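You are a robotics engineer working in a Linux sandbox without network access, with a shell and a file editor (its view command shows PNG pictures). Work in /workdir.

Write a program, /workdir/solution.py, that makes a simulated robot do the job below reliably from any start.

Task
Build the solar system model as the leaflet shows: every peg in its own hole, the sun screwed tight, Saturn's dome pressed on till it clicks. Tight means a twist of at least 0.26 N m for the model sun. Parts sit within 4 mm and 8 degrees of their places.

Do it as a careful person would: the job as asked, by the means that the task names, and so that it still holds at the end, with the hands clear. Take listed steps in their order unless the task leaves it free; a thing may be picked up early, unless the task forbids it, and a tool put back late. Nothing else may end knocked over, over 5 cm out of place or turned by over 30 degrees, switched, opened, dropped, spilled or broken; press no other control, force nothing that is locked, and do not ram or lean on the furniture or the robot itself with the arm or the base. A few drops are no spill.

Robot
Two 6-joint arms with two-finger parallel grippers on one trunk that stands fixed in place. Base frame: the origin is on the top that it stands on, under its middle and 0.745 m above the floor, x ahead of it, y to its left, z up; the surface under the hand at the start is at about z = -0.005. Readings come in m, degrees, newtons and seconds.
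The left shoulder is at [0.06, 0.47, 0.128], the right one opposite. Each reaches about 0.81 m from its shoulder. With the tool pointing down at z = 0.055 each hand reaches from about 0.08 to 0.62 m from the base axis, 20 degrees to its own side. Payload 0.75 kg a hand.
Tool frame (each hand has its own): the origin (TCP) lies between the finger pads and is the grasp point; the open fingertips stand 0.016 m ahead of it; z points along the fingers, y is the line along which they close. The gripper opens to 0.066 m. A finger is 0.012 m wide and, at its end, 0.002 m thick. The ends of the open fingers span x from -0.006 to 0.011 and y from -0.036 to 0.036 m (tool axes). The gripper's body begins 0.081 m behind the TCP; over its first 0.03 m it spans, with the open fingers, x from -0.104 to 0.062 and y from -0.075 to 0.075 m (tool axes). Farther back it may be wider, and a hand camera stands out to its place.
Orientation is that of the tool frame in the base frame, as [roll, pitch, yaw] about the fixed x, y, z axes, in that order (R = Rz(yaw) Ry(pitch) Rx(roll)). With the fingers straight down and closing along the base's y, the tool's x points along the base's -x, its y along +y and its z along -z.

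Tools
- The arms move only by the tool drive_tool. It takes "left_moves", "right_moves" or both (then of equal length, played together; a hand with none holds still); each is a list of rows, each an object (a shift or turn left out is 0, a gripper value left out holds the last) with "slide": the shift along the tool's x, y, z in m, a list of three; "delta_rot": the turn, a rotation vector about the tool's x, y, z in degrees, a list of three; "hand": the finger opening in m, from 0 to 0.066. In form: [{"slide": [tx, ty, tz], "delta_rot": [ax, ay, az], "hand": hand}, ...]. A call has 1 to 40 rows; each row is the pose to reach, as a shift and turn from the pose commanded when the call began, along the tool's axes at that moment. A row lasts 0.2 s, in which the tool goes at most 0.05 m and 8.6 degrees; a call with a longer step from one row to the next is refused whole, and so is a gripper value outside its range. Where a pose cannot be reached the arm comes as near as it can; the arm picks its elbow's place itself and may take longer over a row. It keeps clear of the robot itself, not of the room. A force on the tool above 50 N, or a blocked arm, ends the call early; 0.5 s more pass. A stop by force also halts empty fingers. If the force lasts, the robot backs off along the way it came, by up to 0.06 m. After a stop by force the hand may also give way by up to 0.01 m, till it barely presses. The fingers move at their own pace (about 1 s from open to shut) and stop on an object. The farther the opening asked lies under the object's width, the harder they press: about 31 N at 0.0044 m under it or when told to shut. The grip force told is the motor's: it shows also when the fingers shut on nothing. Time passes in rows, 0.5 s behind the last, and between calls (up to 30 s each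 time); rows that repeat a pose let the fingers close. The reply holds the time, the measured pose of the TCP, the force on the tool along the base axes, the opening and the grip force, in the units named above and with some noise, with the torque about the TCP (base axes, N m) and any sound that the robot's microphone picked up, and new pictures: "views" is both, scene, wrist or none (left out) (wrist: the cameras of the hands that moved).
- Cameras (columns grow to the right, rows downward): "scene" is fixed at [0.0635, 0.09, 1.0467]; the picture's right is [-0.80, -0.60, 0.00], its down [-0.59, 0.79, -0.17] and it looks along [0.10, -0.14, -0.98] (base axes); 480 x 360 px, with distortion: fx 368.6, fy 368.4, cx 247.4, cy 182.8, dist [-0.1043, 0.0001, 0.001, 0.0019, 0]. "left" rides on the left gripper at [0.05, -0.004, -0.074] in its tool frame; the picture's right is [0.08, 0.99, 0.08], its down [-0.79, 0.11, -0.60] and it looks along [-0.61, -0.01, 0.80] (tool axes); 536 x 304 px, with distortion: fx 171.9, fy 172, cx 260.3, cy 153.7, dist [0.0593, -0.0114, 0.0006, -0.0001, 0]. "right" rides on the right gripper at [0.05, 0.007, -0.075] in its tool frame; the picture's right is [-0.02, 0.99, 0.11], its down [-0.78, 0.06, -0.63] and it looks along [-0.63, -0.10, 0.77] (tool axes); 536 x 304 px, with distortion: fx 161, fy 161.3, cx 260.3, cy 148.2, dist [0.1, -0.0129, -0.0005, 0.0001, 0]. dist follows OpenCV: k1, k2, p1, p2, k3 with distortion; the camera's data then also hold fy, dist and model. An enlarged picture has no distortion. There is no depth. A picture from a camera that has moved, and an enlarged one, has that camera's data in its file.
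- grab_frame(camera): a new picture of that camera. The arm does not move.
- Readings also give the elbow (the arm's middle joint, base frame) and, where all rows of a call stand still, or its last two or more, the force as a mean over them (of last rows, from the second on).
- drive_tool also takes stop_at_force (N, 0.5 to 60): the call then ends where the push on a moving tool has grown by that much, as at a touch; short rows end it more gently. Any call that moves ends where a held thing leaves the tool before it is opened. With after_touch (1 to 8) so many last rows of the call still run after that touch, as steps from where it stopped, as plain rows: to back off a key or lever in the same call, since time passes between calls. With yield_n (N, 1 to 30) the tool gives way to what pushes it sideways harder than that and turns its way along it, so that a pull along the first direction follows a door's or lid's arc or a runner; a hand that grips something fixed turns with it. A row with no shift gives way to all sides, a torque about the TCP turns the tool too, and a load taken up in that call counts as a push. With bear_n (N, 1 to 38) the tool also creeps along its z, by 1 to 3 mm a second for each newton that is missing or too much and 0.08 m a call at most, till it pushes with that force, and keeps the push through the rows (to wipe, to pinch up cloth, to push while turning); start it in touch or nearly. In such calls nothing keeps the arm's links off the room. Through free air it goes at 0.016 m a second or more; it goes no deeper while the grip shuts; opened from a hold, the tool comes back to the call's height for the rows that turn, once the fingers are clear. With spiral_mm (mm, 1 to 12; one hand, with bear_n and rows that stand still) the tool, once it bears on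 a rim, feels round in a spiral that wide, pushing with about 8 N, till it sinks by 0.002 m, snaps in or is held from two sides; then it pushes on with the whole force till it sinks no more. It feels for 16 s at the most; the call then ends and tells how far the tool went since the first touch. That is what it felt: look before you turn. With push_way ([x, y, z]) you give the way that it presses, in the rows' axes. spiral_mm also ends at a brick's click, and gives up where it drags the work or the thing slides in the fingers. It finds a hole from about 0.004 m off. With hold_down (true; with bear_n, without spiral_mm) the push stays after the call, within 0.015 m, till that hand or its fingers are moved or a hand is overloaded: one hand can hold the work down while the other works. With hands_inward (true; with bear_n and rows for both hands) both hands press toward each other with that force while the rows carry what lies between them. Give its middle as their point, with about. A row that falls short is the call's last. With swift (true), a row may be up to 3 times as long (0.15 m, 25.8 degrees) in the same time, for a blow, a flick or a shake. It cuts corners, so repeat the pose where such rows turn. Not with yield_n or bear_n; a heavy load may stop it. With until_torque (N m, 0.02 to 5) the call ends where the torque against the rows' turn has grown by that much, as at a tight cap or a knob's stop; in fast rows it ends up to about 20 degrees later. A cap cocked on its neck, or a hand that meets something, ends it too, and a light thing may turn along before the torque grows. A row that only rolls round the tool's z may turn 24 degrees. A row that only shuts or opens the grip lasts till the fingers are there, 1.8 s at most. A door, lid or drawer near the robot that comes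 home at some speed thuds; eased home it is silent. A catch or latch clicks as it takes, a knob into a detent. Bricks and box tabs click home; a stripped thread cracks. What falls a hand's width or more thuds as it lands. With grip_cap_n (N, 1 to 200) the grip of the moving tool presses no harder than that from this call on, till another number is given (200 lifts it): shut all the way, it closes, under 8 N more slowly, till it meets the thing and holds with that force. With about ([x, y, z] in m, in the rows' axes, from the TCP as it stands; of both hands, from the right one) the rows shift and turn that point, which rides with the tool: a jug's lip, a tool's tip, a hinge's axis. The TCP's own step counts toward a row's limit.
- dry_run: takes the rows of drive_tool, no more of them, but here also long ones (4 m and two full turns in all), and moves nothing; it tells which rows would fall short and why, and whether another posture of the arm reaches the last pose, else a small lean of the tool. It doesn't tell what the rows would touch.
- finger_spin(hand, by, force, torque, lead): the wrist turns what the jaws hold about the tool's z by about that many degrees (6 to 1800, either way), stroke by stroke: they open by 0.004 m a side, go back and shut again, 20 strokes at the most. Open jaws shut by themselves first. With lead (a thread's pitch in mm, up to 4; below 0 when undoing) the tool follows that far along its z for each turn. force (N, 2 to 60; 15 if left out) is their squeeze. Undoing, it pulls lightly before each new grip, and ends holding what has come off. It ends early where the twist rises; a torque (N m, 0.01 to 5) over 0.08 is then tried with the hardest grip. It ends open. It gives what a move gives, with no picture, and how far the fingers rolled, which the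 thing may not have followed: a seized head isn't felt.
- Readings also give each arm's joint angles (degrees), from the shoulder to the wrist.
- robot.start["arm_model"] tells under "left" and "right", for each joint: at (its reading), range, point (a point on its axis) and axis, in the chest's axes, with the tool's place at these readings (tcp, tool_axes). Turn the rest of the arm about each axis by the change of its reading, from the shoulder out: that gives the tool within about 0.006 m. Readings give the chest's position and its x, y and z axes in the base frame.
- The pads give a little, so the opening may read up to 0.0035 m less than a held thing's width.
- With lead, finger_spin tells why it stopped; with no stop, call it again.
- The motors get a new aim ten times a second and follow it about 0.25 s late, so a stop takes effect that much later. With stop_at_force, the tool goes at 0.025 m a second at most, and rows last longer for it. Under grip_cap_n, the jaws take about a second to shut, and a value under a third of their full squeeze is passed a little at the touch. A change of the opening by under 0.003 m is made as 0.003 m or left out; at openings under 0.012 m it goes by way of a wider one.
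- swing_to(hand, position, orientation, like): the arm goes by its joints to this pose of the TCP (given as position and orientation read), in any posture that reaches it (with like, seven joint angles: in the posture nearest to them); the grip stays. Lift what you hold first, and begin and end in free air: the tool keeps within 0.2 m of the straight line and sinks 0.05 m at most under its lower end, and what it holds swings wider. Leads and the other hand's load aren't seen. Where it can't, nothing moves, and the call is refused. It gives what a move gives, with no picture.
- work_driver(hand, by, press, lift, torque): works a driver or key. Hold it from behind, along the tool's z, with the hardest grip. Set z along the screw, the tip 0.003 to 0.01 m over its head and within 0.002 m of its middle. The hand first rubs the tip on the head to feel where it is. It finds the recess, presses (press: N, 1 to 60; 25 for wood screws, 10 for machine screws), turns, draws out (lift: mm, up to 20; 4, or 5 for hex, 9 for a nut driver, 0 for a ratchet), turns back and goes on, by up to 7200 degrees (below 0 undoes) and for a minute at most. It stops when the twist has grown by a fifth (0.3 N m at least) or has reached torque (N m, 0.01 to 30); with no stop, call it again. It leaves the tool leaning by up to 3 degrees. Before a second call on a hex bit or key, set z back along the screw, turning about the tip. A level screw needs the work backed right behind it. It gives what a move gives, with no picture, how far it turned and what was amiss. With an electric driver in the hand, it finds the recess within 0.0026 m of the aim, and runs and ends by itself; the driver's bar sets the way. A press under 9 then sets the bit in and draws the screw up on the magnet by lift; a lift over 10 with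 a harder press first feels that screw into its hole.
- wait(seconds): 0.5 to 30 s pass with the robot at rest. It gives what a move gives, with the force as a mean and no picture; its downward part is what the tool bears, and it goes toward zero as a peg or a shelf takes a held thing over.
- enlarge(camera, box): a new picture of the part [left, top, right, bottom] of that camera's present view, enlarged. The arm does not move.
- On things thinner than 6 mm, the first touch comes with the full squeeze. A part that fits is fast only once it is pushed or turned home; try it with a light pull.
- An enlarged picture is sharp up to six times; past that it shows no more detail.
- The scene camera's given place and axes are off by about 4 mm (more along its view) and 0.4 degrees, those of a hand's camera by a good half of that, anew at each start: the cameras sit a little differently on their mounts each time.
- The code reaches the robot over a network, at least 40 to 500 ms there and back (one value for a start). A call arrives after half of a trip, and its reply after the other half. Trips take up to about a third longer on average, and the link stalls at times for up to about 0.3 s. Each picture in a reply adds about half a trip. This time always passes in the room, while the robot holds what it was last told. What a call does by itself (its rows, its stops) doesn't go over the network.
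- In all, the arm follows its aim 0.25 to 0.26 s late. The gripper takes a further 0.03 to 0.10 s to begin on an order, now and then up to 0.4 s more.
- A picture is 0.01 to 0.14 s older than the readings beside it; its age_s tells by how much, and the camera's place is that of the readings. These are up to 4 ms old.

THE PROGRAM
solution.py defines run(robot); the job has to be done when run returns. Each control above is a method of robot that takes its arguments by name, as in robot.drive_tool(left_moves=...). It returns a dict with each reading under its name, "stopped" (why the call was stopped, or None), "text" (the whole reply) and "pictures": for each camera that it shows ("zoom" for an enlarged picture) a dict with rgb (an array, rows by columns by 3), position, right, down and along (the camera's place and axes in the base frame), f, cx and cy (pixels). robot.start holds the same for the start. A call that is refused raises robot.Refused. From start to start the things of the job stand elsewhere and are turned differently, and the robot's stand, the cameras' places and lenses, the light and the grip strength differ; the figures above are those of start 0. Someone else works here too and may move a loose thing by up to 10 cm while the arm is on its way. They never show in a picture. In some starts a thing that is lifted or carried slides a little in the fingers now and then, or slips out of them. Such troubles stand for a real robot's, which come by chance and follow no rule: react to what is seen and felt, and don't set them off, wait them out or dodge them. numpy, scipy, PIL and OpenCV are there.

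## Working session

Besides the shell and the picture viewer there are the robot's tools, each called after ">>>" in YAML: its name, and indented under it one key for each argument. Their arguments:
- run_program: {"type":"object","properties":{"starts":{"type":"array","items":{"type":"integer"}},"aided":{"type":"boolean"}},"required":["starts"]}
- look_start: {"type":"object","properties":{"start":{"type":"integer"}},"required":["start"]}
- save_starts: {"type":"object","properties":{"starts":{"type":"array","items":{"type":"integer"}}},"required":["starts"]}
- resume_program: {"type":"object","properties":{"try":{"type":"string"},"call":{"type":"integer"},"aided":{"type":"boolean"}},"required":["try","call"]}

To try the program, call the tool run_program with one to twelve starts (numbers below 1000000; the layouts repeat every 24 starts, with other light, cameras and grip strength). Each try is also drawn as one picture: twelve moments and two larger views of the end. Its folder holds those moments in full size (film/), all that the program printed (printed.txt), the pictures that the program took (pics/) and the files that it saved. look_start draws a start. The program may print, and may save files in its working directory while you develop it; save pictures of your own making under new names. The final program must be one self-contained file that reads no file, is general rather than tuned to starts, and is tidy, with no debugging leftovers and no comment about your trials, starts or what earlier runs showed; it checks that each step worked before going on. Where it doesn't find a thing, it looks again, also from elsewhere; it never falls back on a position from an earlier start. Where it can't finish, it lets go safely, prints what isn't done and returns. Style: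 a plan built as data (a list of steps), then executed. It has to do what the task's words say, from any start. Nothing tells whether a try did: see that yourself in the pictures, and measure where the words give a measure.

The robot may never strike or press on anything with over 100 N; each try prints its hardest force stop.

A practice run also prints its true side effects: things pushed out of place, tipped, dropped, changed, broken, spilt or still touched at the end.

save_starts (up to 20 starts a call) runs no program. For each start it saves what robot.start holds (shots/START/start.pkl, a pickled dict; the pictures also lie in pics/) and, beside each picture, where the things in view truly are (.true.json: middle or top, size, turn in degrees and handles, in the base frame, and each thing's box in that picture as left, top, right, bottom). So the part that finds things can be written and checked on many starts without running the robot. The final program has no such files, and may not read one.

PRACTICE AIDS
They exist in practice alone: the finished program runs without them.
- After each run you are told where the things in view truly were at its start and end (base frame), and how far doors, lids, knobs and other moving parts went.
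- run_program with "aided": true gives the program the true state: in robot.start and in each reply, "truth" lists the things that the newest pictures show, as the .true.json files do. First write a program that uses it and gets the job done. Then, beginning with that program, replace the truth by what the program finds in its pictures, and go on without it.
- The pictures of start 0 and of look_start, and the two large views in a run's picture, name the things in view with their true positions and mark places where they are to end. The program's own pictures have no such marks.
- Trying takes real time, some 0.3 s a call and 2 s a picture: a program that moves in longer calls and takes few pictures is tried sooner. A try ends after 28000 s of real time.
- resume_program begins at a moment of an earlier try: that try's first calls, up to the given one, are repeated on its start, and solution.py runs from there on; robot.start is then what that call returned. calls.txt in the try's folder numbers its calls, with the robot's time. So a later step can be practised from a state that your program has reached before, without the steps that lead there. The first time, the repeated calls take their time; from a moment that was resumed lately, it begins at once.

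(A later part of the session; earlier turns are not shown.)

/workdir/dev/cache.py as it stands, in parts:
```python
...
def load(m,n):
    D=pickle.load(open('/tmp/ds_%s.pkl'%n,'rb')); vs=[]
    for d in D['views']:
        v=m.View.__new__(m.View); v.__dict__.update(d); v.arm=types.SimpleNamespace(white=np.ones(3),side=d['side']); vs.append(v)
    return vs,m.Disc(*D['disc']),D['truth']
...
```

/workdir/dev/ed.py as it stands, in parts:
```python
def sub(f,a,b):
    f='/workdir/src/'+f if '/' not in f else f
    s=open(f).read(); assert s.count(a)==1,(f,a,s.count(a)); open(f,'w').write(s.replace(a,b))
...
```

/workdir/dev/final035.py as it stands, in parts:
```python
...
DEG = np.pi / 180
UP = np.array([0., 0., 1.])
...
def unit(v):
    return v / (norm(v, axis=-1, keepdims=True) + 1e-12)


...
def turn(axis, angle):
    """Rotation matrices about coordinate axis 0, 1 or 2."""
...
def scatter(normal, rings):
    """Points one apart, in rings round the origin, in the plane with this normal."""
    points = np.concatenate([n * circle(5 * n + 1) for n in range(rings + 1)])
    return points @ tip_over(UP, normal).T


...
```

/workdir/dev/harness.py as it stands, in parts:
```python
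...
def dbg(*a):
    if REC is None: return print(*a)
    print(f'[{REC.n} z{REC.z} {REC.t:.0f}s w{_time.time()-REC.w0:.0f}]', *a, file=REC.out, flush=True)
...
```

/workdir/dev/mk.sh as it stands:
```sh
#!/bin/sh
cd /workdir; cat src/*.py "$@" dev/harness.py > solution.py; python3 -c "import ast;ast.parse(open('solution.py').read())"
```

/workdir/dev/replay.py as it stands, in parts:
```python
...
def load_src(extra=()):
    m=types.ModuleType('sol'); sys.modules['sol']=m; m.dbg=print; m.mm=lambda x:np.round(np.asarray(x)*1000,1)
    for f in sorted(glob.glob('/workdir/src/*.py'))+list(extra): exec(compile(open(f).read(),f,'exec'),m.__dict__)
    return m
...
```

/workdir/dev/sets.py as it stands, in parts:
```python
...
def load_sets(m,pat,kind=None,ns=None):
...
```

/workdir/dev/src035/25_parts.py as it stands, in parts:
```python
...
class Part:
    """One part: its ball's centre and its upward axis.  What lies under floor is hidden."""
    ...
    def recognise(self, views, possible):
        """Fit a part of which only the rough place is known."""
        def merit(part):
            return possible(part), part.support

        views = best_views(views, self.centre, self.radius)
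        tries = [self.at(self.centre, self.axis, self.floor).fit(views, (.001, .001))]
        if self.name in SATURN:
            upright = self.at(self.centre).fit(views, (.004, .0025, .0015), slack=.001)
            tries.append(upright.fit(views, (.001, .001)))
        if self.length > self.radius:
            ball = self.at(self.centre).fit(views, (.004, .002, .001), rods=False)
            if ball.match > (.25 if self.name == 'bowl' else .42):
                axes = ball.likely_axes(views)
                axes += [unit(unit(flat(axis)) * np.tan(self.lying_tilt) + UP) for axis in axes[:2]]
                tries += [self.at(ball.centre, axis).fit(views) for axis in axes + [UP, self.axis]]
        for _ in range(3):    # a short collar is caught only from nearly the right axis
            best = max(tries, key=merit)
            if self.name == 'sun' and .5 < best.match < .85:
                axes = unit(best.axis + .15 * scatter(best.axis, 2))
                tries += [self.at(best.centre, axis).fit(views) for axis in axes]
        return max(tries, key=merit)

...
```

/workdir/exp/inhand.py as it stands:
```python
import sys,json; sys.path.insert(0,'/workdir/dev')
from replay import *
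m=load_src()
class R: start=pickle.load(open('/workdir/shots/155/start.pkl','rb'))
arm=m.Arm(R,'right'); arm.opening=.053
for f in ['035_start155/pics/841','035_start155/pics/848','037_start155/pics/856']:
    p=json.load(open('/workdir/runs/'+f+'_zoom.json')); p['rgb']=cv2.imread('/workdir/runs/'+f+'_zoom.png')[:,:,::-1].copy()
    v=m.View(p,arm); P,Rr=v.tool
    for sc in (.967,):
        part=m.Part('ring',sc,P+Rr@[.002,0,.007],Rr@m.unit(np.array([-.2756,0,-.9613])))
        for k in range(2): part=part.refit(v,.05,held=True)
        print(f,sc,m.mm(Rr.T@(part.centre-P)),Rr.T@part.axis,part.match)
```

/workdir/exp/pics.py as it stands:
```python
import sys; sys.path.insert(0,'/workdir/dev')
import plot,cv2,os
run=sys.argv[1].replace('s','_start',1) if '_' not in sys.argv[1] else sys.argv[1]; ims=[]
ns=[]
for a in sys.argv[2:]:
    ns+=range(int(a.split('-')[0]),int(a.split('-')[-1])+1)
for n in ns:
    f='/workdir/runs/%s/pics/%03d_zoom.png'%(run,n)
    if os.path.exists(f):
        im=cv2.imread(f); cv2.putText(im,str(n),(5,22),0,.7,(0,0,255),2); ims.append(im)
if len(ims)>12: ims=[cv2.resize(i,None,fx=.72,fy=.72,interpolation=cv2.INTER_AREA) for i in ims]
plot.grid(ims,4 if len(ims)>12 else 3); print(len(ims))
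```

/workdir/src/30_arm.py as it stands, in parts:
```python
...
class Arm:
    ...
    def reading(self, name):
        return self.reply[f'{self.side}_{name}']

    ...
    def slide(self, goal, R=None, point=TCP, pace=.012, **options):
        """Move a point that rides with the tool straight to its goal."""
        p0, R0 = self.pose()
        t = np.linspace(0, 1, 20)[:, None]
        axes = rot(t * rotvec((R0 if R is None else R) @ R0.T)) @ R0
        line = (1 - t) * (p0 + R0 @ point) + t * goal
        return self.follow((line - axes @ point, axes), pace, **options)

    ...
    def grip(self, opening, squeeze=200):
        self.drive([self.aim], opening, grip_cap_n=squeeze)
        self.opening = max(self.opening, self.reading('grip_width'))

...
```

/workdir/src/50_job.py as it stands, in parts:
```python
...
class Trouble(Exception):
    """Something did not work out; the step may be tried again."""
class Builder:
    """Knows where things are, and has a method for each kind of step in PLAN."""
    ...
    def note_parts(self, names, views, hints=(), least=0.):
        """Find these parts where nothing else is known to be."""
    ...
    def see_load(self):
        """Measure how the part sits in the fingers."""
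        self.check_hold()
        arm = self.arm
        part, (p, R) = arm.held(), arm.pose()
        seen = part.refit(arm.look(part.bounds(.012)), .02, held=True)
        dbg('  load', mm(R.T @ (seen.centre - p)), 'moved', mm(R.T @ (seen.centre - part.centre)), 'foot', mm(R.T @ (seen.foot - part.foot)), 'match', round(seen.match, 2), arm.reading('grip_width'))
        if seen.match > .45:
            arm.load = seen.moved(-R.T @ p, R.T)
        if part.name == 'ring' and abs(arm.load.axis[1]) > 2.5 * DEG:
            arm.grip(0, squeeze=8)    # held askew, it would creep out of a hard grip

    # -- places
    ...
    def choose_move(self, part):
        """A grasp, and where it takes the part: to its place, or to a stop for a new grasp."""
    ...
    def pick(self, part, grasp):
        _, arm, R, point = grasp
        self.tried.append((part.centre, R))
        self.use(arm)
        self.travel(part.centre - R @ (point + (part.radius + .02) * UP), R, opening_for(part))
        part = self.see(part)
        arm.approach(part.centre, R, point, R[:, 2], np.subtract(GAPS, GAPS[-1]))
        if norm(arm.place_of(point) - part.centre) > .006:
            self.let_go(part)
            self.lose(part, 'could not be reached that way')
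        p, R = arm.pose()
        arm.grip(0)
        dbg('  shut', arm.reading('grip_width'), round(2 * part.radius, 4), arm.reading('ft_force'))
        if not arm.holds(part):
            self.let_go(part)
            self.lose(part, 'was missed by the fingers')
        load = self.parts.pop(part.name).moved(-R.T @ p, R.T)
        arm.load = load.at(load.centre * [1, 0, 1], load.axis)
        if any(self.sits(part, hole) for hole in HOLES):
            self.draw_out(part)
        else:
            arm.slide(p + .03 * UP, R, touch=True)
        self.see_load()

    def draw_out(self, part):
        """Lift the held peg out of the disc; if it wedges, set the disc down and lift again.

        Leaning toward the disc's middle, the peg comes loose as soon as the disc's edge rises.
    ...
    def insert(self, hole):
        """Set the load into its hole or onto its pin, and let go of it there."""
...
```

```bash
cd /workdir && python3 dev/final.py >/dev/null; for d in $(ls -d runs/* | tail -4); do echo == $d; grep -v "down\|travel" $d/dbg.txt | sed -n '/STEP fit ring/,/STEP click/p' | cut -c1-150 | grep -v "  disc\|carry\|MOVE"; done
```

```text
== runs/045_start153
[219 z167 196s w356] STEP fit ring
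[223 z168 206s w367]   see ring [ 0.   0.4 -1.7] foot [ 0.   0.4 -1.7] tilt 0.1 match 0.95
[229 z168 214s w381]   shut 0.0535 0.0558 [-0.7, 1.1, 2.5]
[231 z169 216s w389]   load [2.1 0.4 6.9] moved [-0.   0.4 -1.2] foot [-0.   0.4 -1.2] match 0.94 0.0532
[232 z169 219s w394] AXIS [-0.1599 -0.0919 -0.9828] 8.0 0.0538
[232 z169 219s w394] AXIS [-0.1599 -0.0919 -0.9828] 8.0
[238 z171 226s w413]   see bowl [-0.1  0.   0.4] foot [ 0.1 -0.4  0.4] tilt 0.2 match 0.64
[239 z172 226s w418]   load [2.7 0.6 6.6] moved [ 0.5  0.2 -0.2] foot [ 0.5  0.2 -0.2] match 0.94 0.0538
[240 z172 232s w423] AXIS [-0.1553 -0.0928 -0.9835] 8.6 0.0538
[249 z172 242s w440]   in 0 [ -0.2   0.2 -12.4] of 10.6 [0.2, -0.3, 4.2]
[254 z174 246s w451]   see ring [ 0.3  1.4 -2. ] foot [ 0.3  1.4 -2. ] tilt 0.1 match 0.95
[254 z174 246s w451] STEP fit dome
[257 z175 253s w457]   see dome [ 0.7  0.1 -0.3] foot [ 0.7  0.1 -0.3] tilt 0.4 match 0.93
[263 z175 262s w466]   shut 0.0305 0.0322 [1.7, 0.8, 4.3]
[265 z176 263s w472]   load [ 2.9  0.2 11.5] moved [ 0.4  0.2 -0.8] foot [ 0.5  0.2 -0.8] match 0.92 0.0305
[265 z176 263s w472] AXIS [-0.0039 -0.0029 -1.    ] 33.0 0.0305
[265 z176 263s w472] AXIS [-0.0039 -0.0029 -1.    ] 33.0
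[271 z178 272s w493]   see ring [ 0.  -0.5 -0. ] foot [ 0.  -0.5 -0. ] tilt 0.6 match 0.92
[272 z179 272s w497]   load [ 2.8  0.2 11.3] moved [-0.1  0.  -0.3] foot [-0.1  0.  -0.3] match 0.93 0.0305
[272 z179 272s w497] AXIS [ 0.0018 -0.0048 -1.    ] 32.5 0.0305
[279 z179 286s w513]   in 0 [ 0.9 -0.  -4.2] of 4.8 [3.2, 4.1, 6.7]
[284 z181 289s w524]   see dome [-1.8 -1.6  0.2] foot [-1.7 -1.5  0.2] tilt 2.9 match 0.9
[284 z181 289s w524] STEP click dome
== runs/045_start155
[219 z167 221s w385] STEP fit ring
[223 z168 232s w394]   see ring [-0.5  0.3 -1. ] foot [-0.5  0.3 -1. ] tilt 0.1 match 0.95
[229 z168 241s w407]   shut 0.0545 0.0567 [2.0, -0.1, 5.8]
[231 z169 243s w416]   load [ 2.7 -0.2  7.5] moved [ 0.2 -0.2 -0.9] foot [ 0.2 -0.2 -0.9] match 0.96 0.0545
[232 z169 247s w421] AXIS [-0.2759 -0.0859 -0.9573] 8.6 0.0552
[232 z169 247s w421] AXIS [-0.2759 -0.0859 -0.9573] 8.6
[238 z171 255s w440]   see bowl [ 0.  -0.   0.7] foot [-0.4 -0.5  0.7] tilt 0.3 match 0.62
[239 z172 255s w445]   load [ 2.9 -0.1  7.6] moved [0.2 0.1 0.1] foot [0.2 0.1 0.1] match 0.96 0.0552
[240 z172 261s w450] AXIS [-0.2775 -0.0876 -0.9567] 8.2 0.0552
[249 z172 273s w476]   in 0 [ -0.2  -2.  -17.1] of 10.7 [2.6, 3.7, 1.0]
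[250 z172 274s w480] TROUBLE the ring slipped out of the fingers
[250 z172 274s w480] STEP fit ring
[283 z200 299s w517] found ring[389, -84, 16] t4 m0.41
[450 z340 445s w682] disc [0.3346 0.0248 0.0246] -92.92162597897598 0.9673369091151178 [9, 9]
[450 z340 445s w689] leaflet 0.78 (array([506.5,  16. ,  -0.2]), 0)
[450 z340 445s w723] found jupiter[451, 221, 56] t0 m0.91 dome[398, -240, 23] t0 m0.91 mercury[226, -197, 49] t0 m0.88 earth[151, 24, 45] t0 m0.88 ura
[450 z340 445s w723] TROUBLE the ring is nowhere to be seen
[450 z340 445s w723] STEP fit ring
[616 z480 610s w896] disc [0.3346 0.0248 0.0246] -92.92162597897598 0.9673369091151178 [9, 9]
[616 z480 610s w903] leaflet 0.78 (array([506.5,  16. ,  -0.2]), 0)
[616 z480 610s w943] found jupiter[451, 221, 56] t0 m0.91 dome[399, -240, 23] t0 m0.91 mercury[226, -197, 49] t0 m0.88 earth[151, 24, 45] t0 m0.87 moo
[616 z480 610s w943] TROUBLE the ring is nowhere to be seen
[616 z480 610s w943] STEP fit ring
[782 z620 775s w1121] disc [0.3346 0.0248 0.0246] -92.92162597897598 0.9673369091151178 [9, 9]
[782 z620 775s w1128] leaflet 0.76 (array([506.5,  16. ,  -0.2]), 0)
[782 z620 775s w1163] found jupiter[452, 221, 56] t0 m0.90 mercury[225, -197, 49] t0 m0.90 earth[152, 24, 45] t0 m0.90 dome[398, -240, 23] t0 m0.90 ur
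[782 z620 775s w1163] TROUBLE the ring is nowhere to be seen
[782 z620 775s w1163] STEP fit ring
[948 z760 940s w1349] disc [0.3346 0.0248 0.0246] -92.92162597897598 0.9673369091151178 [9, 9]
[948 z760 940s w1356] leaflet 0.76 (array([506.5,  16. ,  -0.2]), 0)
[948 z760 940s w1396] found jupiter[452, 221, 56] t0 m0.91 dome[399, -240, 23] t0 m0.90 mercury[226, -197, 49] t0 m0.87 earth[151, 24, 45] t0 m0.88 ur
[948 z760 940s w1396] TROUBLE the ring is nowhere to be seen
[948 z760 940s w1396] end
== runs/045_start157
[220 z167 280s w400] STEP fit ring
[224 z168 295s w413]   see ring [-0.  -0.7 -1. ] foot [-0.  -0.7 -1. ] tilt 0.2 match 0.95
[230 z168 306s w423]   shut 0.0541 0.0561 [2.1, 1.0, 5.0]
[232 z169 307s w431]   load [2.2 0.7 7. ] moved [ 0.1  0.7 -2. ] foot [ 0.1  0.7 -2. ] match 0.95 0.0539
[233 z169 311s w436] AXIS [-0.14   -0.1082 -0.9842] 7.5 0.0542
[233 z169 311s w436] AXIS [-0.14   -0.1082 -0.9842] 7.5
[239 z171 325s w465]   see bowl [-0.1  0.2 -0.2] foot [ 0.2  0.2 -0.2] tilt 0.6 match 0.72
[240 z172 325s w470]   load [ 1.7 -0.   7.6] moved [-0.5 -0.7  0.6] foot [-0.6 -0.7  0.6] match 0.95 0.0542
[241 z172 333s w476] AXIS [-0.1225 -0.1087 -0.9865] 7.6 0.0542
[248 z172 343s w495]   in 0 [ 0.3  1.8 -1.9] of 10.6 [-2.9, -2.6, 7.4]
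[252 z174 347s w510]   see bowl [-0.1 -0.5  0.5] foot [ 0.2 -1.   0.5] tilt 0.2 match 0.74
[253 z175 347s w515]   load [1.8 0.3 7.3] moved [ 0.1  0.4 -0.3] foot [ 0.   0.4 -0.3] match 0.95 0.0542
[254 z175 354s w521] AXIS [-0.0681 -0.1133 -0.9912] 7.5 0.0542
[263 z175 366s w543]   in 1 [ -0.    0.6 -12.3] of 10.6 [-0.2, -0.2, 3.9]
[268 z177 372s w556]   see ring [-0.   1.4 -2.2] foot [-0.   1.4 -2.2] tilt 0.1 match 0.93
[268 z177 372s w556] STEP fit dome
[271 z178 386s w570]   see dome [0.2 0.2 0.1] foot [0.2 0.2 0.1] tilt 0.3 match 0.93
[277 z178 397s w580]   shut 0.0309 0.0324 [0.7, 1.3, 2.1]
[279 z179 399s w586]   load [ 2.3 -0.  11.2] moved [-0.1 -0.  -0.9] foot [-0.2 -0.  -0.9] match 0.95 0.0309
[279 z179 399s w586] AXIS [ 0.0067  0.0059 -1.    ] 33.7 0.0309
[279 z179 399s w586] AXIS [ 0.0067  0.0059 -1.    ] 33.7
[286 z181 418s w618]   see ring [-0.  -0.5 -0.1] foot [-0.  -0.5 -0.1] tilt 0.3 match 0.96
[287 z182 418s w622]   load [ 2.4 -0.1 11.1] moved [ 0.1 -0.  -0.1] foot [ 0.  -0.  -0.1] match 0.91 0.0309
[287 z182 418s w622] AXIS [ 0.0145  0.0055 -0.9999] 33.2 0.0309
[294 z182 434s w640]   in 0 [ 0.2  0.4 -3.9] of 4.8 [0.3, -0.5, 5.2]
[299 z184 439s w653]   see dome [0.4 0.1 0.4] foot [0.4 0.2 0.4] tilt 0.2 match 0.91
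[299 z184 439s w653] STEP click dome
== runs/045_start162
[220 z167 216s w368] STEP fit ring
[224 z168 226s w378]   see ring [-0.3  0.6 -1.3] foot [-0.3  0.6 -1.3] tilt 0.1 match 0.96
[230 z168 235s w390]   shut 0.0527 0.0563 [-2.8, -2.6, 2.8]
[232 z169 237s w398]   load [2.6 0.2 7.8] moved [ 0.5  0.2 -1.1] foot [ 0.5  0.2 -1.1] match 0.95 0.0527
[233 z169 240s w403] AXIS [-0.2748 -0.0722 -0.9588] 8.8 0.0533
[233 z169 240s w403] AXIS [-0.2748 -0.0722 -0.9588] 8.8
[239 z171 247s w422]   see bowl [0.4 0.1 0.5] foot [ 0.  -0.2  0.5] tilt 0.1 match 0.68
[240 z172 247s w428]   load [ 2.6 -0.3  7.9] moved [-0.  -0.5  0. ] foot [-0.  -0.5  0. ] match 0.95 0.0533
[241 z172 254s w432] AXIS [-0.2741 -0.0706 -0.9591] 9.1 0.0533
[250 z172 264s w451]   in 0 [  0.5   1.5 -11.8] of 10.7 [4.9, 4.2, 3.2]
[255 z174 269s w462]   see ring [-0.1  1.3 -2. ] foot [-0.1  1.3 -2. ] tilt 0.1 match 0.96
[255 z174 269s w462] STEP fit dome
[258 z175 281s w472]   see dome [ 0.4  0.7 -0.7] foot [ 0.4  0.8 -0.7] tilt 0.2 match 0.93
[264 z175 290s w481]   shut 0.0316 0.0325 [-1.8, -1.5, 3.2]
[266 z176 291s w487]   load [ 1.9  0.1 14.6] moved [ 0.1  0.1 -1.2] foot [ 0.   0.1 -1.2] match 0.91 0.0316
[266 z176 291s w487] AXIS [ 0.1321 -0.0216 -0.991 ] 32.8 0.0316
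[266 z176 291s w487] AXIS [ 0.1321 -0.0216 -0.991 ] 32.8
[273 z178 311s w521]   see ring [ 0.1 -0.6  0. ] foot [ 0.1 -0.6  0. ] tilt 0.1 match 0.96
[274 z179 311s w526]   load [ 1.5  0.5 14.5] moved [-0.4  0.4 -0.1] foot [-0.4  0.4 -0.1] match 0.91 0.0316
[274 z179 311s w526] AXIS [ 0.1289 -0.0206 -0.9914] 32.7 0.0316
[281 z179 325s w542]   in 0 [1.6 2.6 0.9] of 4.8 [5.1, 7.4, 9.5]
[285 z181 329s w555]   see ring [ 1.5  1.5 -0. ] foot [ 1.5  1.5 -0. ] tilt 3.0 match 0.96
[286 z182 329s w560]   load [ 1.8  0.5 14.3] moved [ 0.3 -0.  -0.2] foot [ 0.3 -0.  -0.2] match 0.92 0.0316
[286 z182 329s w560] AXIS [ 0.1265 -0.0203 -0.9918] 32.9 0.0316
[293 z182 343s w576]   in 1 [ 0.4  0.9 -4.6] of 4.8 [3.9, 5.2, 4.1]
[298 z184 348s w590]   see dome [-1.9 -2.2  0.6] foot [-1.8 -2.   0.5] tilt 0.4 match 0.93
[298 z184 348s w590] STEP click dome
```

```bash
cd /workdir && python3 - <<'E'
import pickle
L=pickle.load(open('/workdir/runs/045_start155/log.pkl','rb'))
for i in range(228,254):
    n,kw,r=L[i]
    t=[x for x in r.get('truth') or [] if 'ring' in x['name']]
    b=[x for x in r.get('truth') or [] if 'bowl' in x['name']]
    print(i,n,r.get('time_s'),r.get('right_position'),r.get('right_grip_width'),r.get('right_gripper_force'),r.get('right_ft_force'),t and (t[0]['centre'],t[0].get('tilt')),b and (b[0]['centre'],b[0].get('tilt')),r.get('heard'),r.get('stopped'))
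E
python3 exp/pics.py 045s155 253-290
```

```text
228 drive_tool 239.4 [0.3168, -0.238, 0.0257] 0.0655 0.2 [1.7, -0.8, 5.9] ([0.318, -0.238, 0.019], 0) ([0.395, -0.042, 0.04], 0) None None
229 drive_tool 241.2 [0.3163, -0.237, 0.0254] 0.0545 33.5 [2.0, -0.1, 5.8] ([0.318, -0.237, 0.019], 0) ([0.395, -0.042, 0.04], 0) None None
230 drive_tool 242.8 [0.3187, -0.2342, 0.0561] 0.0545 33.3 [-1.3, -1.2, -4.2] ([0.32, -0.234, 0.049], 1) ([0.396, -0.042, 0.04], 0) None None
231 enlarge None None None None None ([0.32, -0.235, 0.049], 1) ([0.396, -0.042, 0.04], 0) None None
232 drive_tool 246.8 [0.3188, -0.2341, 0.0565] 0.0552 8.6 [0.4, -0.1, -3.5] ([0.32, -0.234, 0.05], 1) ([0.396, -0.042, 0.04], 0) None None
233 drive_tool 248.8 [0.3221, -0.2302, 0.1303] 0.0552 8.4 [-0.4, -0.5, -4.4] ([0.324, -0.231, 0.123], 2) ([0.396, -0.042, 0.04], 0) None None
234 drive_tool 251.6 [0.3912, -0.0417, 0.1278] 0.0552 8.6 [-4.5, -7.2, -1.7] ([0.392, -0.044, 0.122], 1) ([0.396, -0.042, 0.04], 0) None None
235 drive_tool 252.9 [0.3911, -0.045, 0.1064] 0.0552 8.6 [1.5, 0.6, 2.0] ([0.392, -0.047, 0.1], 0) ([0.396, -0.042, 0.04], 0) None None
236 drive_tool 254.6 [0.389, -0.0218, 0.1195] 0.0552 8.4 [-6.4, -7.5, -1.1] ([0.39, -0.024, 0.113], 1) ([0.396, -0.042, 0.04], 0) None None
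237 enlarge None None None None None ([0.39, -0.024, 0.113], 1) ([0.396, -0.042, 0.04], 0) None None
238 enlarge None None None None None ([0.39, -0.024, 0.113], 1) ([0.396, -0.042, 0.04], 0) None None
239 enlarge None None None None None ([0.39, -0.024, 0.113], 1) ([0.396, -0.042, 0.04], 0) None None
240 drive_tool 261.2 [0.389, -0.0216, 0.1195] 0.0552 8.2 [-5.0, -6.9, -1.7] ([0.39, -0.024, 0.113], 1) ([0.396, -0.042, 0.04], 0) None None
241 drive_tool 263.1 [0.3945, -0.043, 0.0971] 0.0552 8.4 [5.8, 8.2, 0.3] ([0.396, -0.045, 0.091], 0) ([0.396, -0.042, 0.04], 0) None None
242 drive_tool 264.1 [0.3944, -0.0426, 0.0963] 0.0552 8.6 [3.6, 3.2, 1.3] ([0.395, -0.045, 0.09], 0) ([0.396, -0.042, 0.04], 0) None None
243 drive_tool 265.2 [0.3949, -0.0418, 0.0947] 0.0552 8.3 [1.7, 2.9, 1.6] ([0.396, -0.044, 0.089], 0) ([0.396, -0.042, 0.04], 0) None None
244 drive_tool 266.3 [0.3939, -0.0419, 0.0883] 0.0552 8.2 [2.6, 4.3, 1.3] ([0.395, -0.043, 0.082], 1) ([0.396, -0.042, 0.04], 0) None None
245 drive_tool 267.3 [0.3938, -0.041, 0.0837] 0.0552 8.4 [1.8, 3.7, 0.8] ([0.395, -0.043, 0.077], 2) ([0.396, -0.042, 0.04], 0) None None
246 drive_tool 268.4 [0.3938, -0.0424, 0.0769] 0.0552 8.8 [2.3, 2.5, 0.7] ([0.395, -0.044, 0.071], 2) ([0.396, -0.042, 0.04], 0) None None
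247 drive_tool 269.5 [0.3944, -0.0418, 0.0746] 0.0552 8.5 [3.2, 3.4, 2.3] ([0.395, -0.043, 0.069], 25) ([0.396, -0.042, 0.039], 1) None None
248 drive_tool 271.0 [0.3935, -0.0428, 0.0673] 0.0517 5.7 [3.5, 4.6, 1.9] ([0.393, -0.043, 0.068], 23) ([0.394, -0.042, 0.04], 3) None None
249 drive_tool 272.6 [0.3938, -0.0444, 0.0622] 0.0444 2.5 [2.6, 3.7, 1.0] ([0.392, -0.046, 0.07], 29) ([0.394, -0.043, 0.04], 6) None None
250 drive_tool 274.1 [0.3935, -0.0441, 0.0623] 0.066 0.2 [2.0, 3.3, -0.5] ([0.39, -0.09, 0.021], 32) ([0.396, -0.042, 0.04], 0) None None
251 drive_tool 276.0 [0.3937, -0.0436, 0.0985] 0.066 0.1 [0.5, -0.2, -3.6] ([0.39, -0.09, 0.021], 32) ([0.396, -0.042, 0.04], 0) None None
252 drive_tool 280.3 [0.3953, -0.0441, 0.1578] 0.066 0.0 [-7.7, -9.8, -4.9] ([0.39, -0.09, 0.021], 32) ([0.396, -0.042, 0.04], 0) None None
253 enlarge None None None None None ([0.39, -0.09, 0.021], 32) ([0.396, -0.042, 0.04], 0) None None
11
```

View /tmp/m.png

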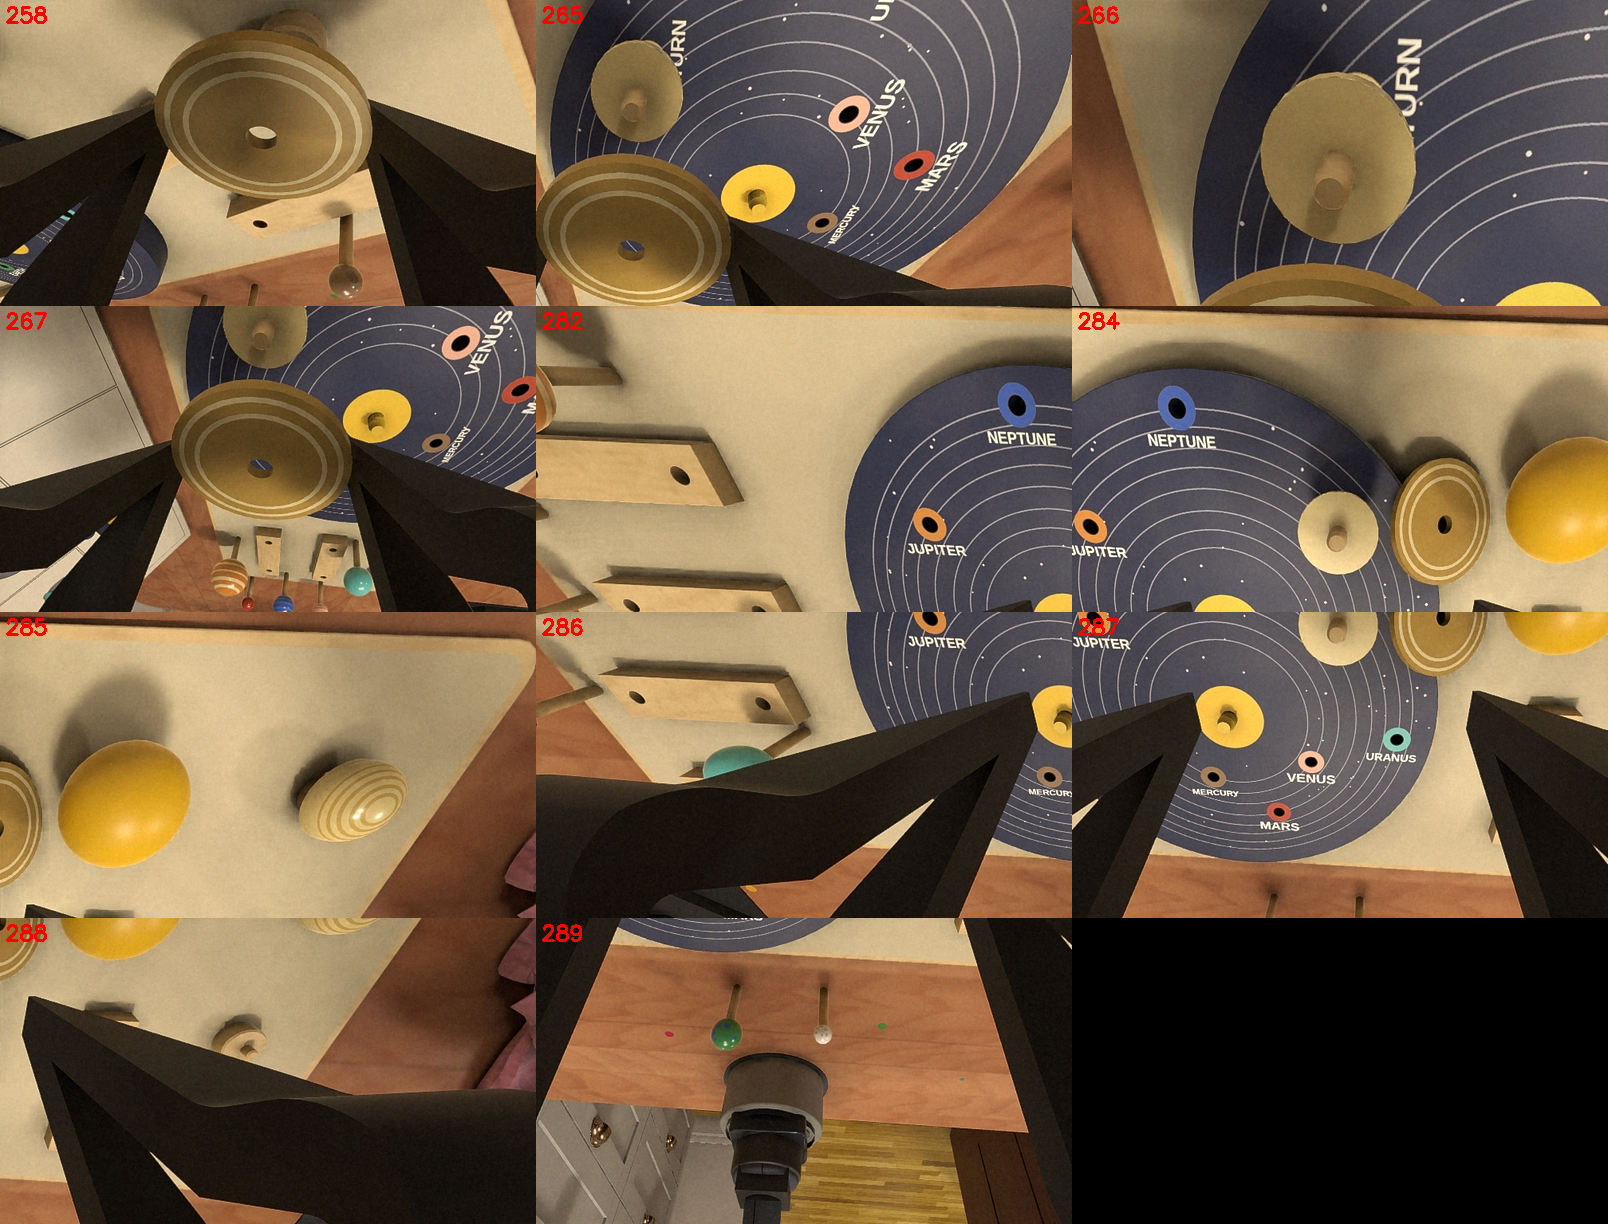

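```bash
cd /workdir && export OMP_NUM_THREADS=1 && python3 exp/inhand.py; cat runs/036_start155/printed.txt | cut -c1-400; echo; cat runs/037_start155/printed.txt | cut -c1-400; cat exp/lean.py; python3 exp/lean.py '0[24][012348]_*' ring | cut -c1-200 | tail -70
```

```text
035_start155/pics/841 0.967 [ 0.1 -0.9  6.8] [-0.3021  0.0666 -0.9509] 0.9469387755102041
035_start155/pics/848 0.967 [-0.2 -0.9  5.2] [-0.3018  0.1032 -0.9478] 0.9554655870445344
037_start155/pics/856 0.967 [-0.5 -1.   3.7] [-0.297   0.1554 -0.9422] 0.952
time_s: 1164.7
left_position: [0.2813, 0.4444, 0.2235]
left_orientation: [-177.4, 1.2, -177.5]
left_ft_force: [-0.2, 1.5, 0.3]
left_wrist_torque: [-0.07, -0.04, -0.08]
left_grip_width: 0.0559
left_gripper_force: 0.1
left_joint angles: [4.4, -26.9, 0.0, 116.8, 2.5, 88.7, 6.8]
left_elbow: [-0.022, 0.476, 0.423]
right_position: [0.3935, -0.0417, 0.0669]
right_orientation: [175.7, 19.0, -102.9]
right_ft_force: [2.2, 2.3, 11.7]
right_wrist_torque: [-0.08, 0.04, 0.01]
right_grip_width: 0.0308
right_gripper_force: 33.3
right_joint angles: [47.3, 31.7, 0.0, 77.2, 15.6, 57.6, -37.4]
right_elbow: [0.2009, -0.3171, 0.3521]
right joints allow a turn about the tool's z of: [210.0, -130.0]
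chest position: [-0.0001, -0.0002, 0.1279]
chest axes: [[1.0, 0.0, 0.0001], [0.0, 1.0, 0.0], [-0.0001, 0.0, 1.0]]
{'name': 'saturn bowl', 'centre': [0.393, -0.043, 0.04], 'size': [0.033, 0.033, 0.059], 'yaw': -167.0, 'tilt': 2, 'foot_top_z': [0.009, 0.07]}
{'name': 'saturn ring', 'centre': [0.506, 0.019, 0.022], 'size': [0.054, 0.054, 0.004], 'yaw': -24.0, 'tilt': 131, 'foot_top_z': [-0.005, 0.048]}
{'name': 'saturn dome', 'centre': [0.4, -0.242, 0.029], 'size': [0.032, 0.033, 0.02], 'yaw': -93.0, 'tilt': 0, 'foot_top_z': [0.019, 0.039]}
{'name': 'orbit disc', 'centre': [0.336, 0.023, 0.021], 'size': [0.232, 0.232, 0.031], 'yaw': -94.0, 'tilt': 0, 'foot_top_z': [0.005, 0.036]}

time_s: 1161.8
left_position: [0.2816, 0.444, 0.2236]
left_orientation: [-177.2, 1.3, -177.6]
left_ft_force: [4.1, -0.2, 2.5]
left_wrist_torque: [-0.06, -0.04, -0.07]
left_grip_width: 0.0559
left_gripper_force: 0.1
left_joint angles: [4.3, -26.9, 0.0, 116.8, 2.6, 88.5, 6.7]
left_elbow: [-0.022, 0.476, 0.423]
right_position: [0.3935, -0.0415, 0.0714]
right_orientation: [175.5, 18.7, -102.6]
right_ft_force: [4.6, 4.9, 2.5]
right_wrist_torque: [-0.06, 0.03, -0.09]
right_grip_width: 0.0511
right_gripper_force: 28.9
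right_joint angles: [47.3, 31.7, 0.0, 76.2, 15.4, 59.0, -37.3]
right_elbow: [0.2009, -0.3171, 0.3521]
right joints allow a turn about the tool's z of: [210.0, -130.0]
chest position: [-0.0001, -0.0002, 0.1279]
chest axes: [[1.0, 0.0, 0.0], [0.0, 1.0, 0.0], [0.0, 0.0, 1.0]]
{'name': 'saturn bowl', 'centre': [0.394, -0.043, 0.039], 'size': [0.033, 0.033, 0.059], 'yaw': -166.0, 'tilt': 1, 'foot_top_z': [0.01, 0.069]}
{'name': 'saturn ring', 'centre': [0.393, -0.044, 0.071], 'size': [0.054, 0.054, 0.004], 'yaw': 15.0, 'tilt': 3, 'foot_top_z': [0.067, 0.075]}
{'name': 'saturn dome', 'centre': [0.4, -0.242, 0.029], 'size': [0.032, 0.033, 0.02], 'yaw': -93.0, 'tilt': 0, 'foot_top_z': [0.019, 0.039]}
{'name': 'orbit disc', 'centre': [0.336, 0.023, 0.021], 'size': [0.232, 0.232, 0.031], 'yaw': -94.0, 'tilt': 0, 'foot_top_z': [0.005, 0.036]}
import sys,os; sys.path.insert(0,'/workdir/dev')
from replay import *
m=load_src()
for run in sorted(glob.glob('/workdir/runs/'+sys.argv[1])):
    if not os.path.exists(run+'/cases.pkl'): continue
    log=load_log(run); o=[]
    for c in pickle.load(open(run+'/cases.pkl','rb')):
        if c['name']!=sys.argv[2] or c['who']!='see_load': continue
        d=c['views'][0]; v=m.View.__new__(m.View); v.__dict__.update(d); v.rgb=rgb(log[d['n']][2]['pictures']['zoom'])
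        P,R=v.tool; p=m.Part(c['name'],c['scale'],c['centre'],c['axis']); 
        if not o: o.append('exp %.0f'%((R.T@p.axis)[1]/m.DEG))
        p=p.refit(v,.05,held=True); x=R.T@(p.centre-P)*1000
        rep=[l[2] for l in log[:d['n']] if 'right_grip_width' in l[2]][-1]
        o.append('x%.1f z%.1f lean %.1f w%.1f'%(x[0],x[2],(R.T@p.axis)[1]/m.DEG,1000*(rep[log[d['n']][1]['camera']+'_grip_width']-2*p.radius)))
    print(run[-8:],' | '.join(o[:5]),flush=True)
_start85 
_start86 
_start78 exp 0 | x1.7 z7.3 lean 0.3 w-1.8 | x1.8 z7.3 lean 0.3 w-1.8
_start79 exp 0 | x2.8 z7.1 lean 0.1 w-2.4 | x2.9 z7.0 lean -0.0 w-2.4
_start84 exp 1 | x1.4 z7.4 lean 1.1 w-3.2 | x1.5 z7.3 lean 1.0 w-3.2
_start85 exp -0 | x2.5 z6.7 lean -0.0 w-2.4 | x2.6 z6.7 lean 0.0 w-3.4
_start86 exp -0 | x3.0 z6.5 lean -0.2 w-3.7 | x3.1 z6.5 lean -0.2 w-3.7
_start88 exp -0 | x2.6 z6.2 lean -0.1 w-2.0 | x2.6 z6.3 lean -0.1 w-2.0
_start89 exp 1 | x3.1 z6.6 lean 0.5 w-2.0 | x3.1 z6.6 lean 0.5 w-2.0
_start90 exp -0 | x2.4 z6.3 lean 0.0 w-3.5 | x2.5 z6.3 lean 0.0 w-3.5
_start91 
_start92 exp 1 | x1.7 z7.2 lean 0.5 w-3.1 | x1.8 z7.2 lean 0.5 w-3.1 | x-1.2 z15.6 lean 0.1 w-2.8 | x-1.3 z15.6 lean 0.0 w-2.8
_start94 exp 0 | x1.8 z6.7 lean 0.3 w-2.2 | x1.9 z6.7 lean 0.2 w-2.2
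_start95 exp -0 | x2.1 z7.0 lean -0.5 w-1.8 | x2.1 z7.0 lean -0.5 w-1.8
start100 exp 0 | x2.6 z6.8 lean 0.5 w-2.1 | x2.7 z6.8 lean 0.5 w-2.1
start101 exp -0 | x0.9 z7.5 lean -0.2 w-3.1 | x1.0 z7.5 lean -0.2 w-3.1
start102 exp 0 | x2.7 z6.8 lean 0.1 w-1.8 | x2.8 z6.8 lean 0.2 w-1.8
start103 exp 0 | x0.8 z7.2 lean 0.1 w-3.3 | x0.7 z7.2 lean 0.1 w-3.3
start104 exp -1 | x1.8 z6.4 lean -0.5 w-3.4 | x3.2 z10.4 lean 1.3 w-3.8
start105 exp -0 | x2.4 z5.9 lean 0.1 w-1.9 | x2.5 z5.7 lean 0.0 w-1.9
_start86 exp 0 | x3.1 z7.4 lean -0.0 w-2.0 | x3.2 z7.3 lean -0.1 w-2.4
_start91 exp 0 | x1.0 z7.1 lean 0.1 w-2.3 | x1.0 z7.0 lean 0.0 w-2.4
_start94 exp -0 | x1.7 z6.4 lean -0.1 w-1.9 | x1.7 z6.3 lean -0.0 w-1.9
_start96 exp -0 | x2.0 z6.9 lean 0.0 w-2.2 | x2.1 z6.8 lean 0.0 w-2.2
_start98 
_start99 exp 0 | x1.6 z7.2 lean 0.4 w-1.7 | x1.7 z7.2 lean 0.3 w-1.7
start106 exp -0 | x1.9 z7.2 lean -0.1 w-2.0 | x2.0 z7.1 lean -0.1 w-2.0
start107 exp 0 | x2.1 z7.1 lean 0.0 w-2.0 | x2.2 z7.0 lean -0.0 w-2.0 | x2.3 z6.9 lean -0.0 w-2.0
start108 exp 1 | x1.9 z6.9 lean 1.4 w-2.3 | x2.0 z6.8 lean 1.4 w-2.3
start109 exp 0 | x1.8 z7.2 lean 0.2 w-1.9 | x1.9 z7.1 lean 0.2 w-1.9
start110 exp -0 | x3.0 z7.2 lean -0.2 w-3.6 | x3.1 z7.1 lean -0.1 w-3.6
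start111 exp -1 | x1.1 z7.6 lean -0.4 w-2.3 | x1.2 z7.6 lean -0.4 w-2.3
start112 exp -0 | x1.5 z6.2 lean -0.3 w-2.0 | x1.7 z6.1 lean -0.2 w-2.0
start113 exp 0 | x2.3 z7.3 lean 0.6 w-2.0 | x2.3 z7.2 lean 0.6 w-2.0
start114 exp -0 | x1.7 z7.0 lean -0.3 w-3.4 | x1.9 z6.9 lean -0.3 w-3.4
start116 exp 1 | x1.7 z7.3 lean 1.0 w-2.4 | x1.7 z7.3 lean 0.9 w-2.4
_start98 exp -0 | x1.8 z7.9 lean -0.2 w-2.1 | x2.1 z6.4 lean 2.4 w-2.9
4_start1 exp -0 | x2.3 z7.3 lean -0.2 w-1.9 | x2.4 z7.2 lean -0.1 w-1.9
_start14 exp 0 | x0.9 z7.5 lean 0.2 w-3.2 | x1.0 z7.4 lean 0.2 w-3.2
_start19 exp 0 | x2.9 z6.1 lean 0.4 w-3.7 | x2.9 z6.0 lean 0.4 w-3.7
_start22 exp -0 | x2.3 z7.8 lean -0.1 w-2.3 | x2.4 z7.7 lean -0.0 w-2.3 | x2.4 z7.8 lean 0.1 w-2.3
4_start4 exp 0 | x1.8 z6.7 lean 0.0 w-1.9 | x2.0 z6.6 lean 0.1 w-1.9
4_start9 exp -0 | x0.6 z7.1 lean -0.2 w-1.7 | x0.7 z7.1 lean -0.1 w-1.7
start110 exp 0 | x1.9 z6.0 lean 0.2 w-2.4 | x2.0 z6.0 lean 0.2 w-2.4
start113 exp -0 | x2.4 z7.5 lean -0.4 w-1.8 | x2.5 z7.4 lean -0.4 w-1.8
start122 exp 0 | x0.8 z6.4 lean 0.5 w-2.0 | x0.9 z6.4 lean 0.5 w-2.0
start137 exp 0 | x1.6 z7.5 lean 0.2 w-3.4 | x1.7 z7.5 lean 0.2 w-3.4
_start14 exp -0 | x1.7 z6.7 lean 0.4 w-3.5 | x1.9 z6.7 lean 0.4 w-3.5
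_start20 exp -1 | x3.1 z7.3 lean -0.0 w-3.5 | x3.1 z7.3 lean -0.0 w-3.5
8_start5 exp -0 | x1.7 z6.6 lean -0.2 w-3.4 | x1.8 z6.6 lean -0.2 w-3.4
8_start7 exp 0 | x1.9 z7.5 lean 0.2 w-2.3 | x1.3 z7.5 lean 0.0 w-3.3
start155 exp -0 | x1.4 z7.1 lean -0.1 w-3.8 | x1.4 z7.2 lean -0.1 w-3.8
start162 exp -0 | x3.0 z6.3 lean 0.3 w-3.3 | x3.0 z6.3 lean 0.3 w-3.3 | x3.3 z9.1 lean 1.0 w-3.6
start153 exp -0 | x2.6 z7.1 lean -0.4 w-2.0 | x2.6 z7.1 lean -0.3 w-2.0
start156 exp -0 | x1.6 z7.6 lean 0.0 w-1.8 | x1.7 z7.5 lean 0.0 w-1.8
start162 exp -0 | x1.0 z8.0 lean 0.2 w-3.0 | x1.1 z7.9 lean 0.2 w-3.0 | x1.1 z7.9 lean 0.2 w-3.0
```

```bash
cd /workdir && cat dev/sets.py; cat exp/rec3.py | head -30
```

```text
# replays a run with its own program and stores every multi-view set (note_parts, review)
import sys,os; sys.path.insert(0,'/workdir/dev')
from replay import *
def pv(v): return dict(file=v.file,f=v.f,middle=v.middle,size=v.size,C=v.C,M=v.M,opening=v.opening,tool=v.tool)
def pp(p): return dict(name=p.name,scale=p.scale,centre=p.centre,axis=p.axis,floor=p.floor)
def build(run):
    m=types.ModuleType('old'); exec(open(run+'/solution.py').read(),m.__dict__); m.dbg=lambda *a:None; r=Replay(run); out=[]; m.Part.refit=m._refit
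    vi=m.View.__init__
    def init(s,pic,arm): vi(s,pic,arm); s.file=pic['file']
    m.View.__init__=init
    def state(b,kind,views,**k):
        d=lambda x:(x.origin,x.yaw,x.scale)
        out.append(dict(kind=kind,n=r.i,views=[pv(v) for v in views],disc=d(b.disc),board=d(b.board),parts=[pp(p) for p in b.parts.values()],done=list(b.done),**k))
    no=m.Builder.note_parts
    def note(b,names,views,*a,**k): state(b,'note',views,names=names); return no(b,names,views,*a,**k)
    m.Builder.note_parts=note
    sd=m.Builder.see_disc
    def see_disc(b,near):
        x=sd(b,near); f=sys._getframe(1)
        if f.f_code.co_name=='review': state(b,'review',f.f_locals['views'])
        return x
    m.Builder.see_disc=see_disc
    try: m._main(r)
    except BaseException as e: print(repr(e)[:80])
    pickle.dump(out,open(run+'/sets.pkl','wb')); print(run,[(o['kind'],o['n']) for o in out],r.i,len(r.log))
def load_sets(m,pat,kind=None,ns=None):
    for run in sorted(glob.glob('/workdir/runs/'+pat+'*')):
        if not os.path.exists(run+'/sets.pkl'): continue
        log=load_log(run)
        for i,s in enumerate(pickle.load(open(run+'/sets.pkl','rb'))):
            if kind and s['kind']!=kind or ns and i not in ns and s['n'] not in ns: continue
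            vs=[]
            for d in s['views']:
                v=m.View.__new__(m.View); v.__dict__.update(d); v.rgb=rgb(d if 'file' in d else log[d['n']][2]['pictures']['zoom']); vs.append(v)
            b=m.Builder(Replay(run)); b.disc,b.board,b.done=m.Disc(*s['disc']),m.Disc(*s['board']),s['done']
            b.parts={p['name']:m.Part(**p) for p in s['parts']}; s['id']=run.split('/')[-1].replace('_start','s')+':%d'%s['n']
            if 'leaflet' in s:
                b.leaflet=m.Leaflet(*s['leaflet'])
                for a,e in zip(b.arms,s['errors']): a.error=e
            yield s,b,vs
if __name__=='__main__':
    for a in sys.argv[1:]: build('/workdir/runs/'+a)
import sys,time; sys.path.insert(0,'/workdir/dev')
from sets import *; import show,plot
m=load_src(); R=m.Part.recognise; k=[0]
def r(p,views,poss):
    q=R(p,views,poss); k[0]+=1
    if np.linalg.norm(p.centre-c)<.02: print(k[0],m.mm(p.centre-c),round(q.match,2),round(q.tilt/m.DEG),poss(q))
    return q
m.Part.recognise=r; c=np.array([.363,-.2167,.017])
for s,b,vs in load_sets(m,'021_start79',None,[670]):
    n='bowl'; b.note_parts([n],vs,[m.Part(n,b.disc.scale,b.disc.origin+.04*m.UP)]); print(k); k[0]=0;b.note_parts([n],vs); print(k)
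```

```bash
cd /workdir && export OMP_NUM_THREADS=1 && PYTHONPATH=dev python3 - <<'E'
from ed import sub
sub('25_parts.py', """        for _ in range(3):    # a short collar is caught only from nearly the right axis
            best = max(tries, key=merit)
            if self.name == 'sun' and .5 < best.match < .85:
                axes = unit(best.axis + .15 * scatter(best.axis, 2))
""", """        spread, least = {'sun': (.15, .5), 'ring': (.3, .25)}.get(self.name, (0, 1))
        for _ in range(3):    # these two are caught only from nearly the right axis
            best = max(tries, key=merit)
            if least < best.match < .85:
                axes = unit(best.axis + spread * scatter(best.axis, 2))
""")
sub('50_job.py', """        if part.name == 'ring' and abs(arm.load.axis[1]) > 2.5 * DEG:
            arm.grip(0, squeeze=8)    # held askew, it would creep out of a hard grip
""", "")
sub('50_job.py', """            arm.slide(p + .03 * UP, R, touch=True)
        self.see_load()
""", """            arm.slide(p + .03 * UP, R, touch=True)
        self.see_load()
        if part.name == 'ring' and abs(arm.load.axis[1]) > 3 * DEG:
            arm.grip(0, squeeze=10)    # it would creep out of a hard grip
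            raise Trouble('the ring sits askew in the fingers')
""")
E
cat > exp/rec4.py <<'E'
import sys,time; sys.path.insert(0,'/workdir/dev')
from sets import *
m=load_src()
for s,b,vs in load_sets(m,'045_start155','note',[189,283,450]):
    t=time.process_time(); n='ring'
    if s['n']==283:
        b.note_parts([n],vs,[m.Part(n,b.disc.scale,b.disc.origin+.04*m.UP)]); print(b.parts[n].axis); b.choose_move(b.parts[n])
    else: b.note_parts(s['names'],vs)
    print(s['id'],time.process_time()-t)
E
python3 exp/rec4.py
```

```text
found ring[316, -236, 19] t0 m0.95 sun[401, -136, 40] t0 m0.90 jupiter[451, 221, 56] t0 m0.89 dome[398, -240, 23] t0 m0.91 mercury[226, -197, 49] t0 m0.88 earth[151, 24, 45] t0 m0.88 moon[151, -49, 42] t0 m0.87 uranus[315, 205, 53] t0 m0.86 neptune[393, 313, 53] t0 m0.87 venus[343, 327, 50] t0 m0.80 bowl[330, -177, 54] t0 m0.80 mars[447, 348, 44] t0 m0.78
045s155:189 112.50885573400001
found ring[388, -88, 21] t32 m0.95
[ 0.2021 -0.4905  0.8477]
MOVE ring to ring right cost 4.5 direct 4.5 tilt 16 axis in tool [-0.4067 -0.     -0.9135] [ 2.  0. 12.]
045s155:283 45.06881572499999
found jupiter[451, 221, 56] t0 m0.91 dome[398, -240, 23] t0 m0.91 mercury[226, -197, 49] t0 m0.88 earth[151, 24, 45] t0 m0.88 uranus[315, 205, 53] t0 m0.87 moon[151, -49, 42] t0 m0.85 neptune[393, 313, 53] t0 m0.86 mars[447, 348, 44] t0 m0.81 sun[401, -136, 40] t1 m0.76 venus[343, 327, 51] t0 m0.77 ring[388, -81, 14] t53 m0.52
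045s155:450 160.774387576
```

```bash
cd /workdir && cat > exp/sat2.py <<'E'
_pick, _once = Builder.pick, [1]
def _p(b, part, g):
    if part.name == 'ring' and _once: _once.pop(); g = g._replace(axes=g.axes @ turn(0, 5 * DEG))
    _pick(b, part, g)
Builder.pick = _p
_sl = Builder.see_load
def _l(b): _sl(b); dbg('AXIS', b.arm.load.axis, b.arm.reading('gripper_force'), b.arm.reading('grip_width'))
Builder.see_load = _l
PLAN = [('survey', 'table'), ('fit', 'bowl'), ('fit', 'ring'), ('fit', 'dome'), ('click', 'dome')]
E
sh dev/mk.sh exp/sat2.py
```

```text
(no output)
```

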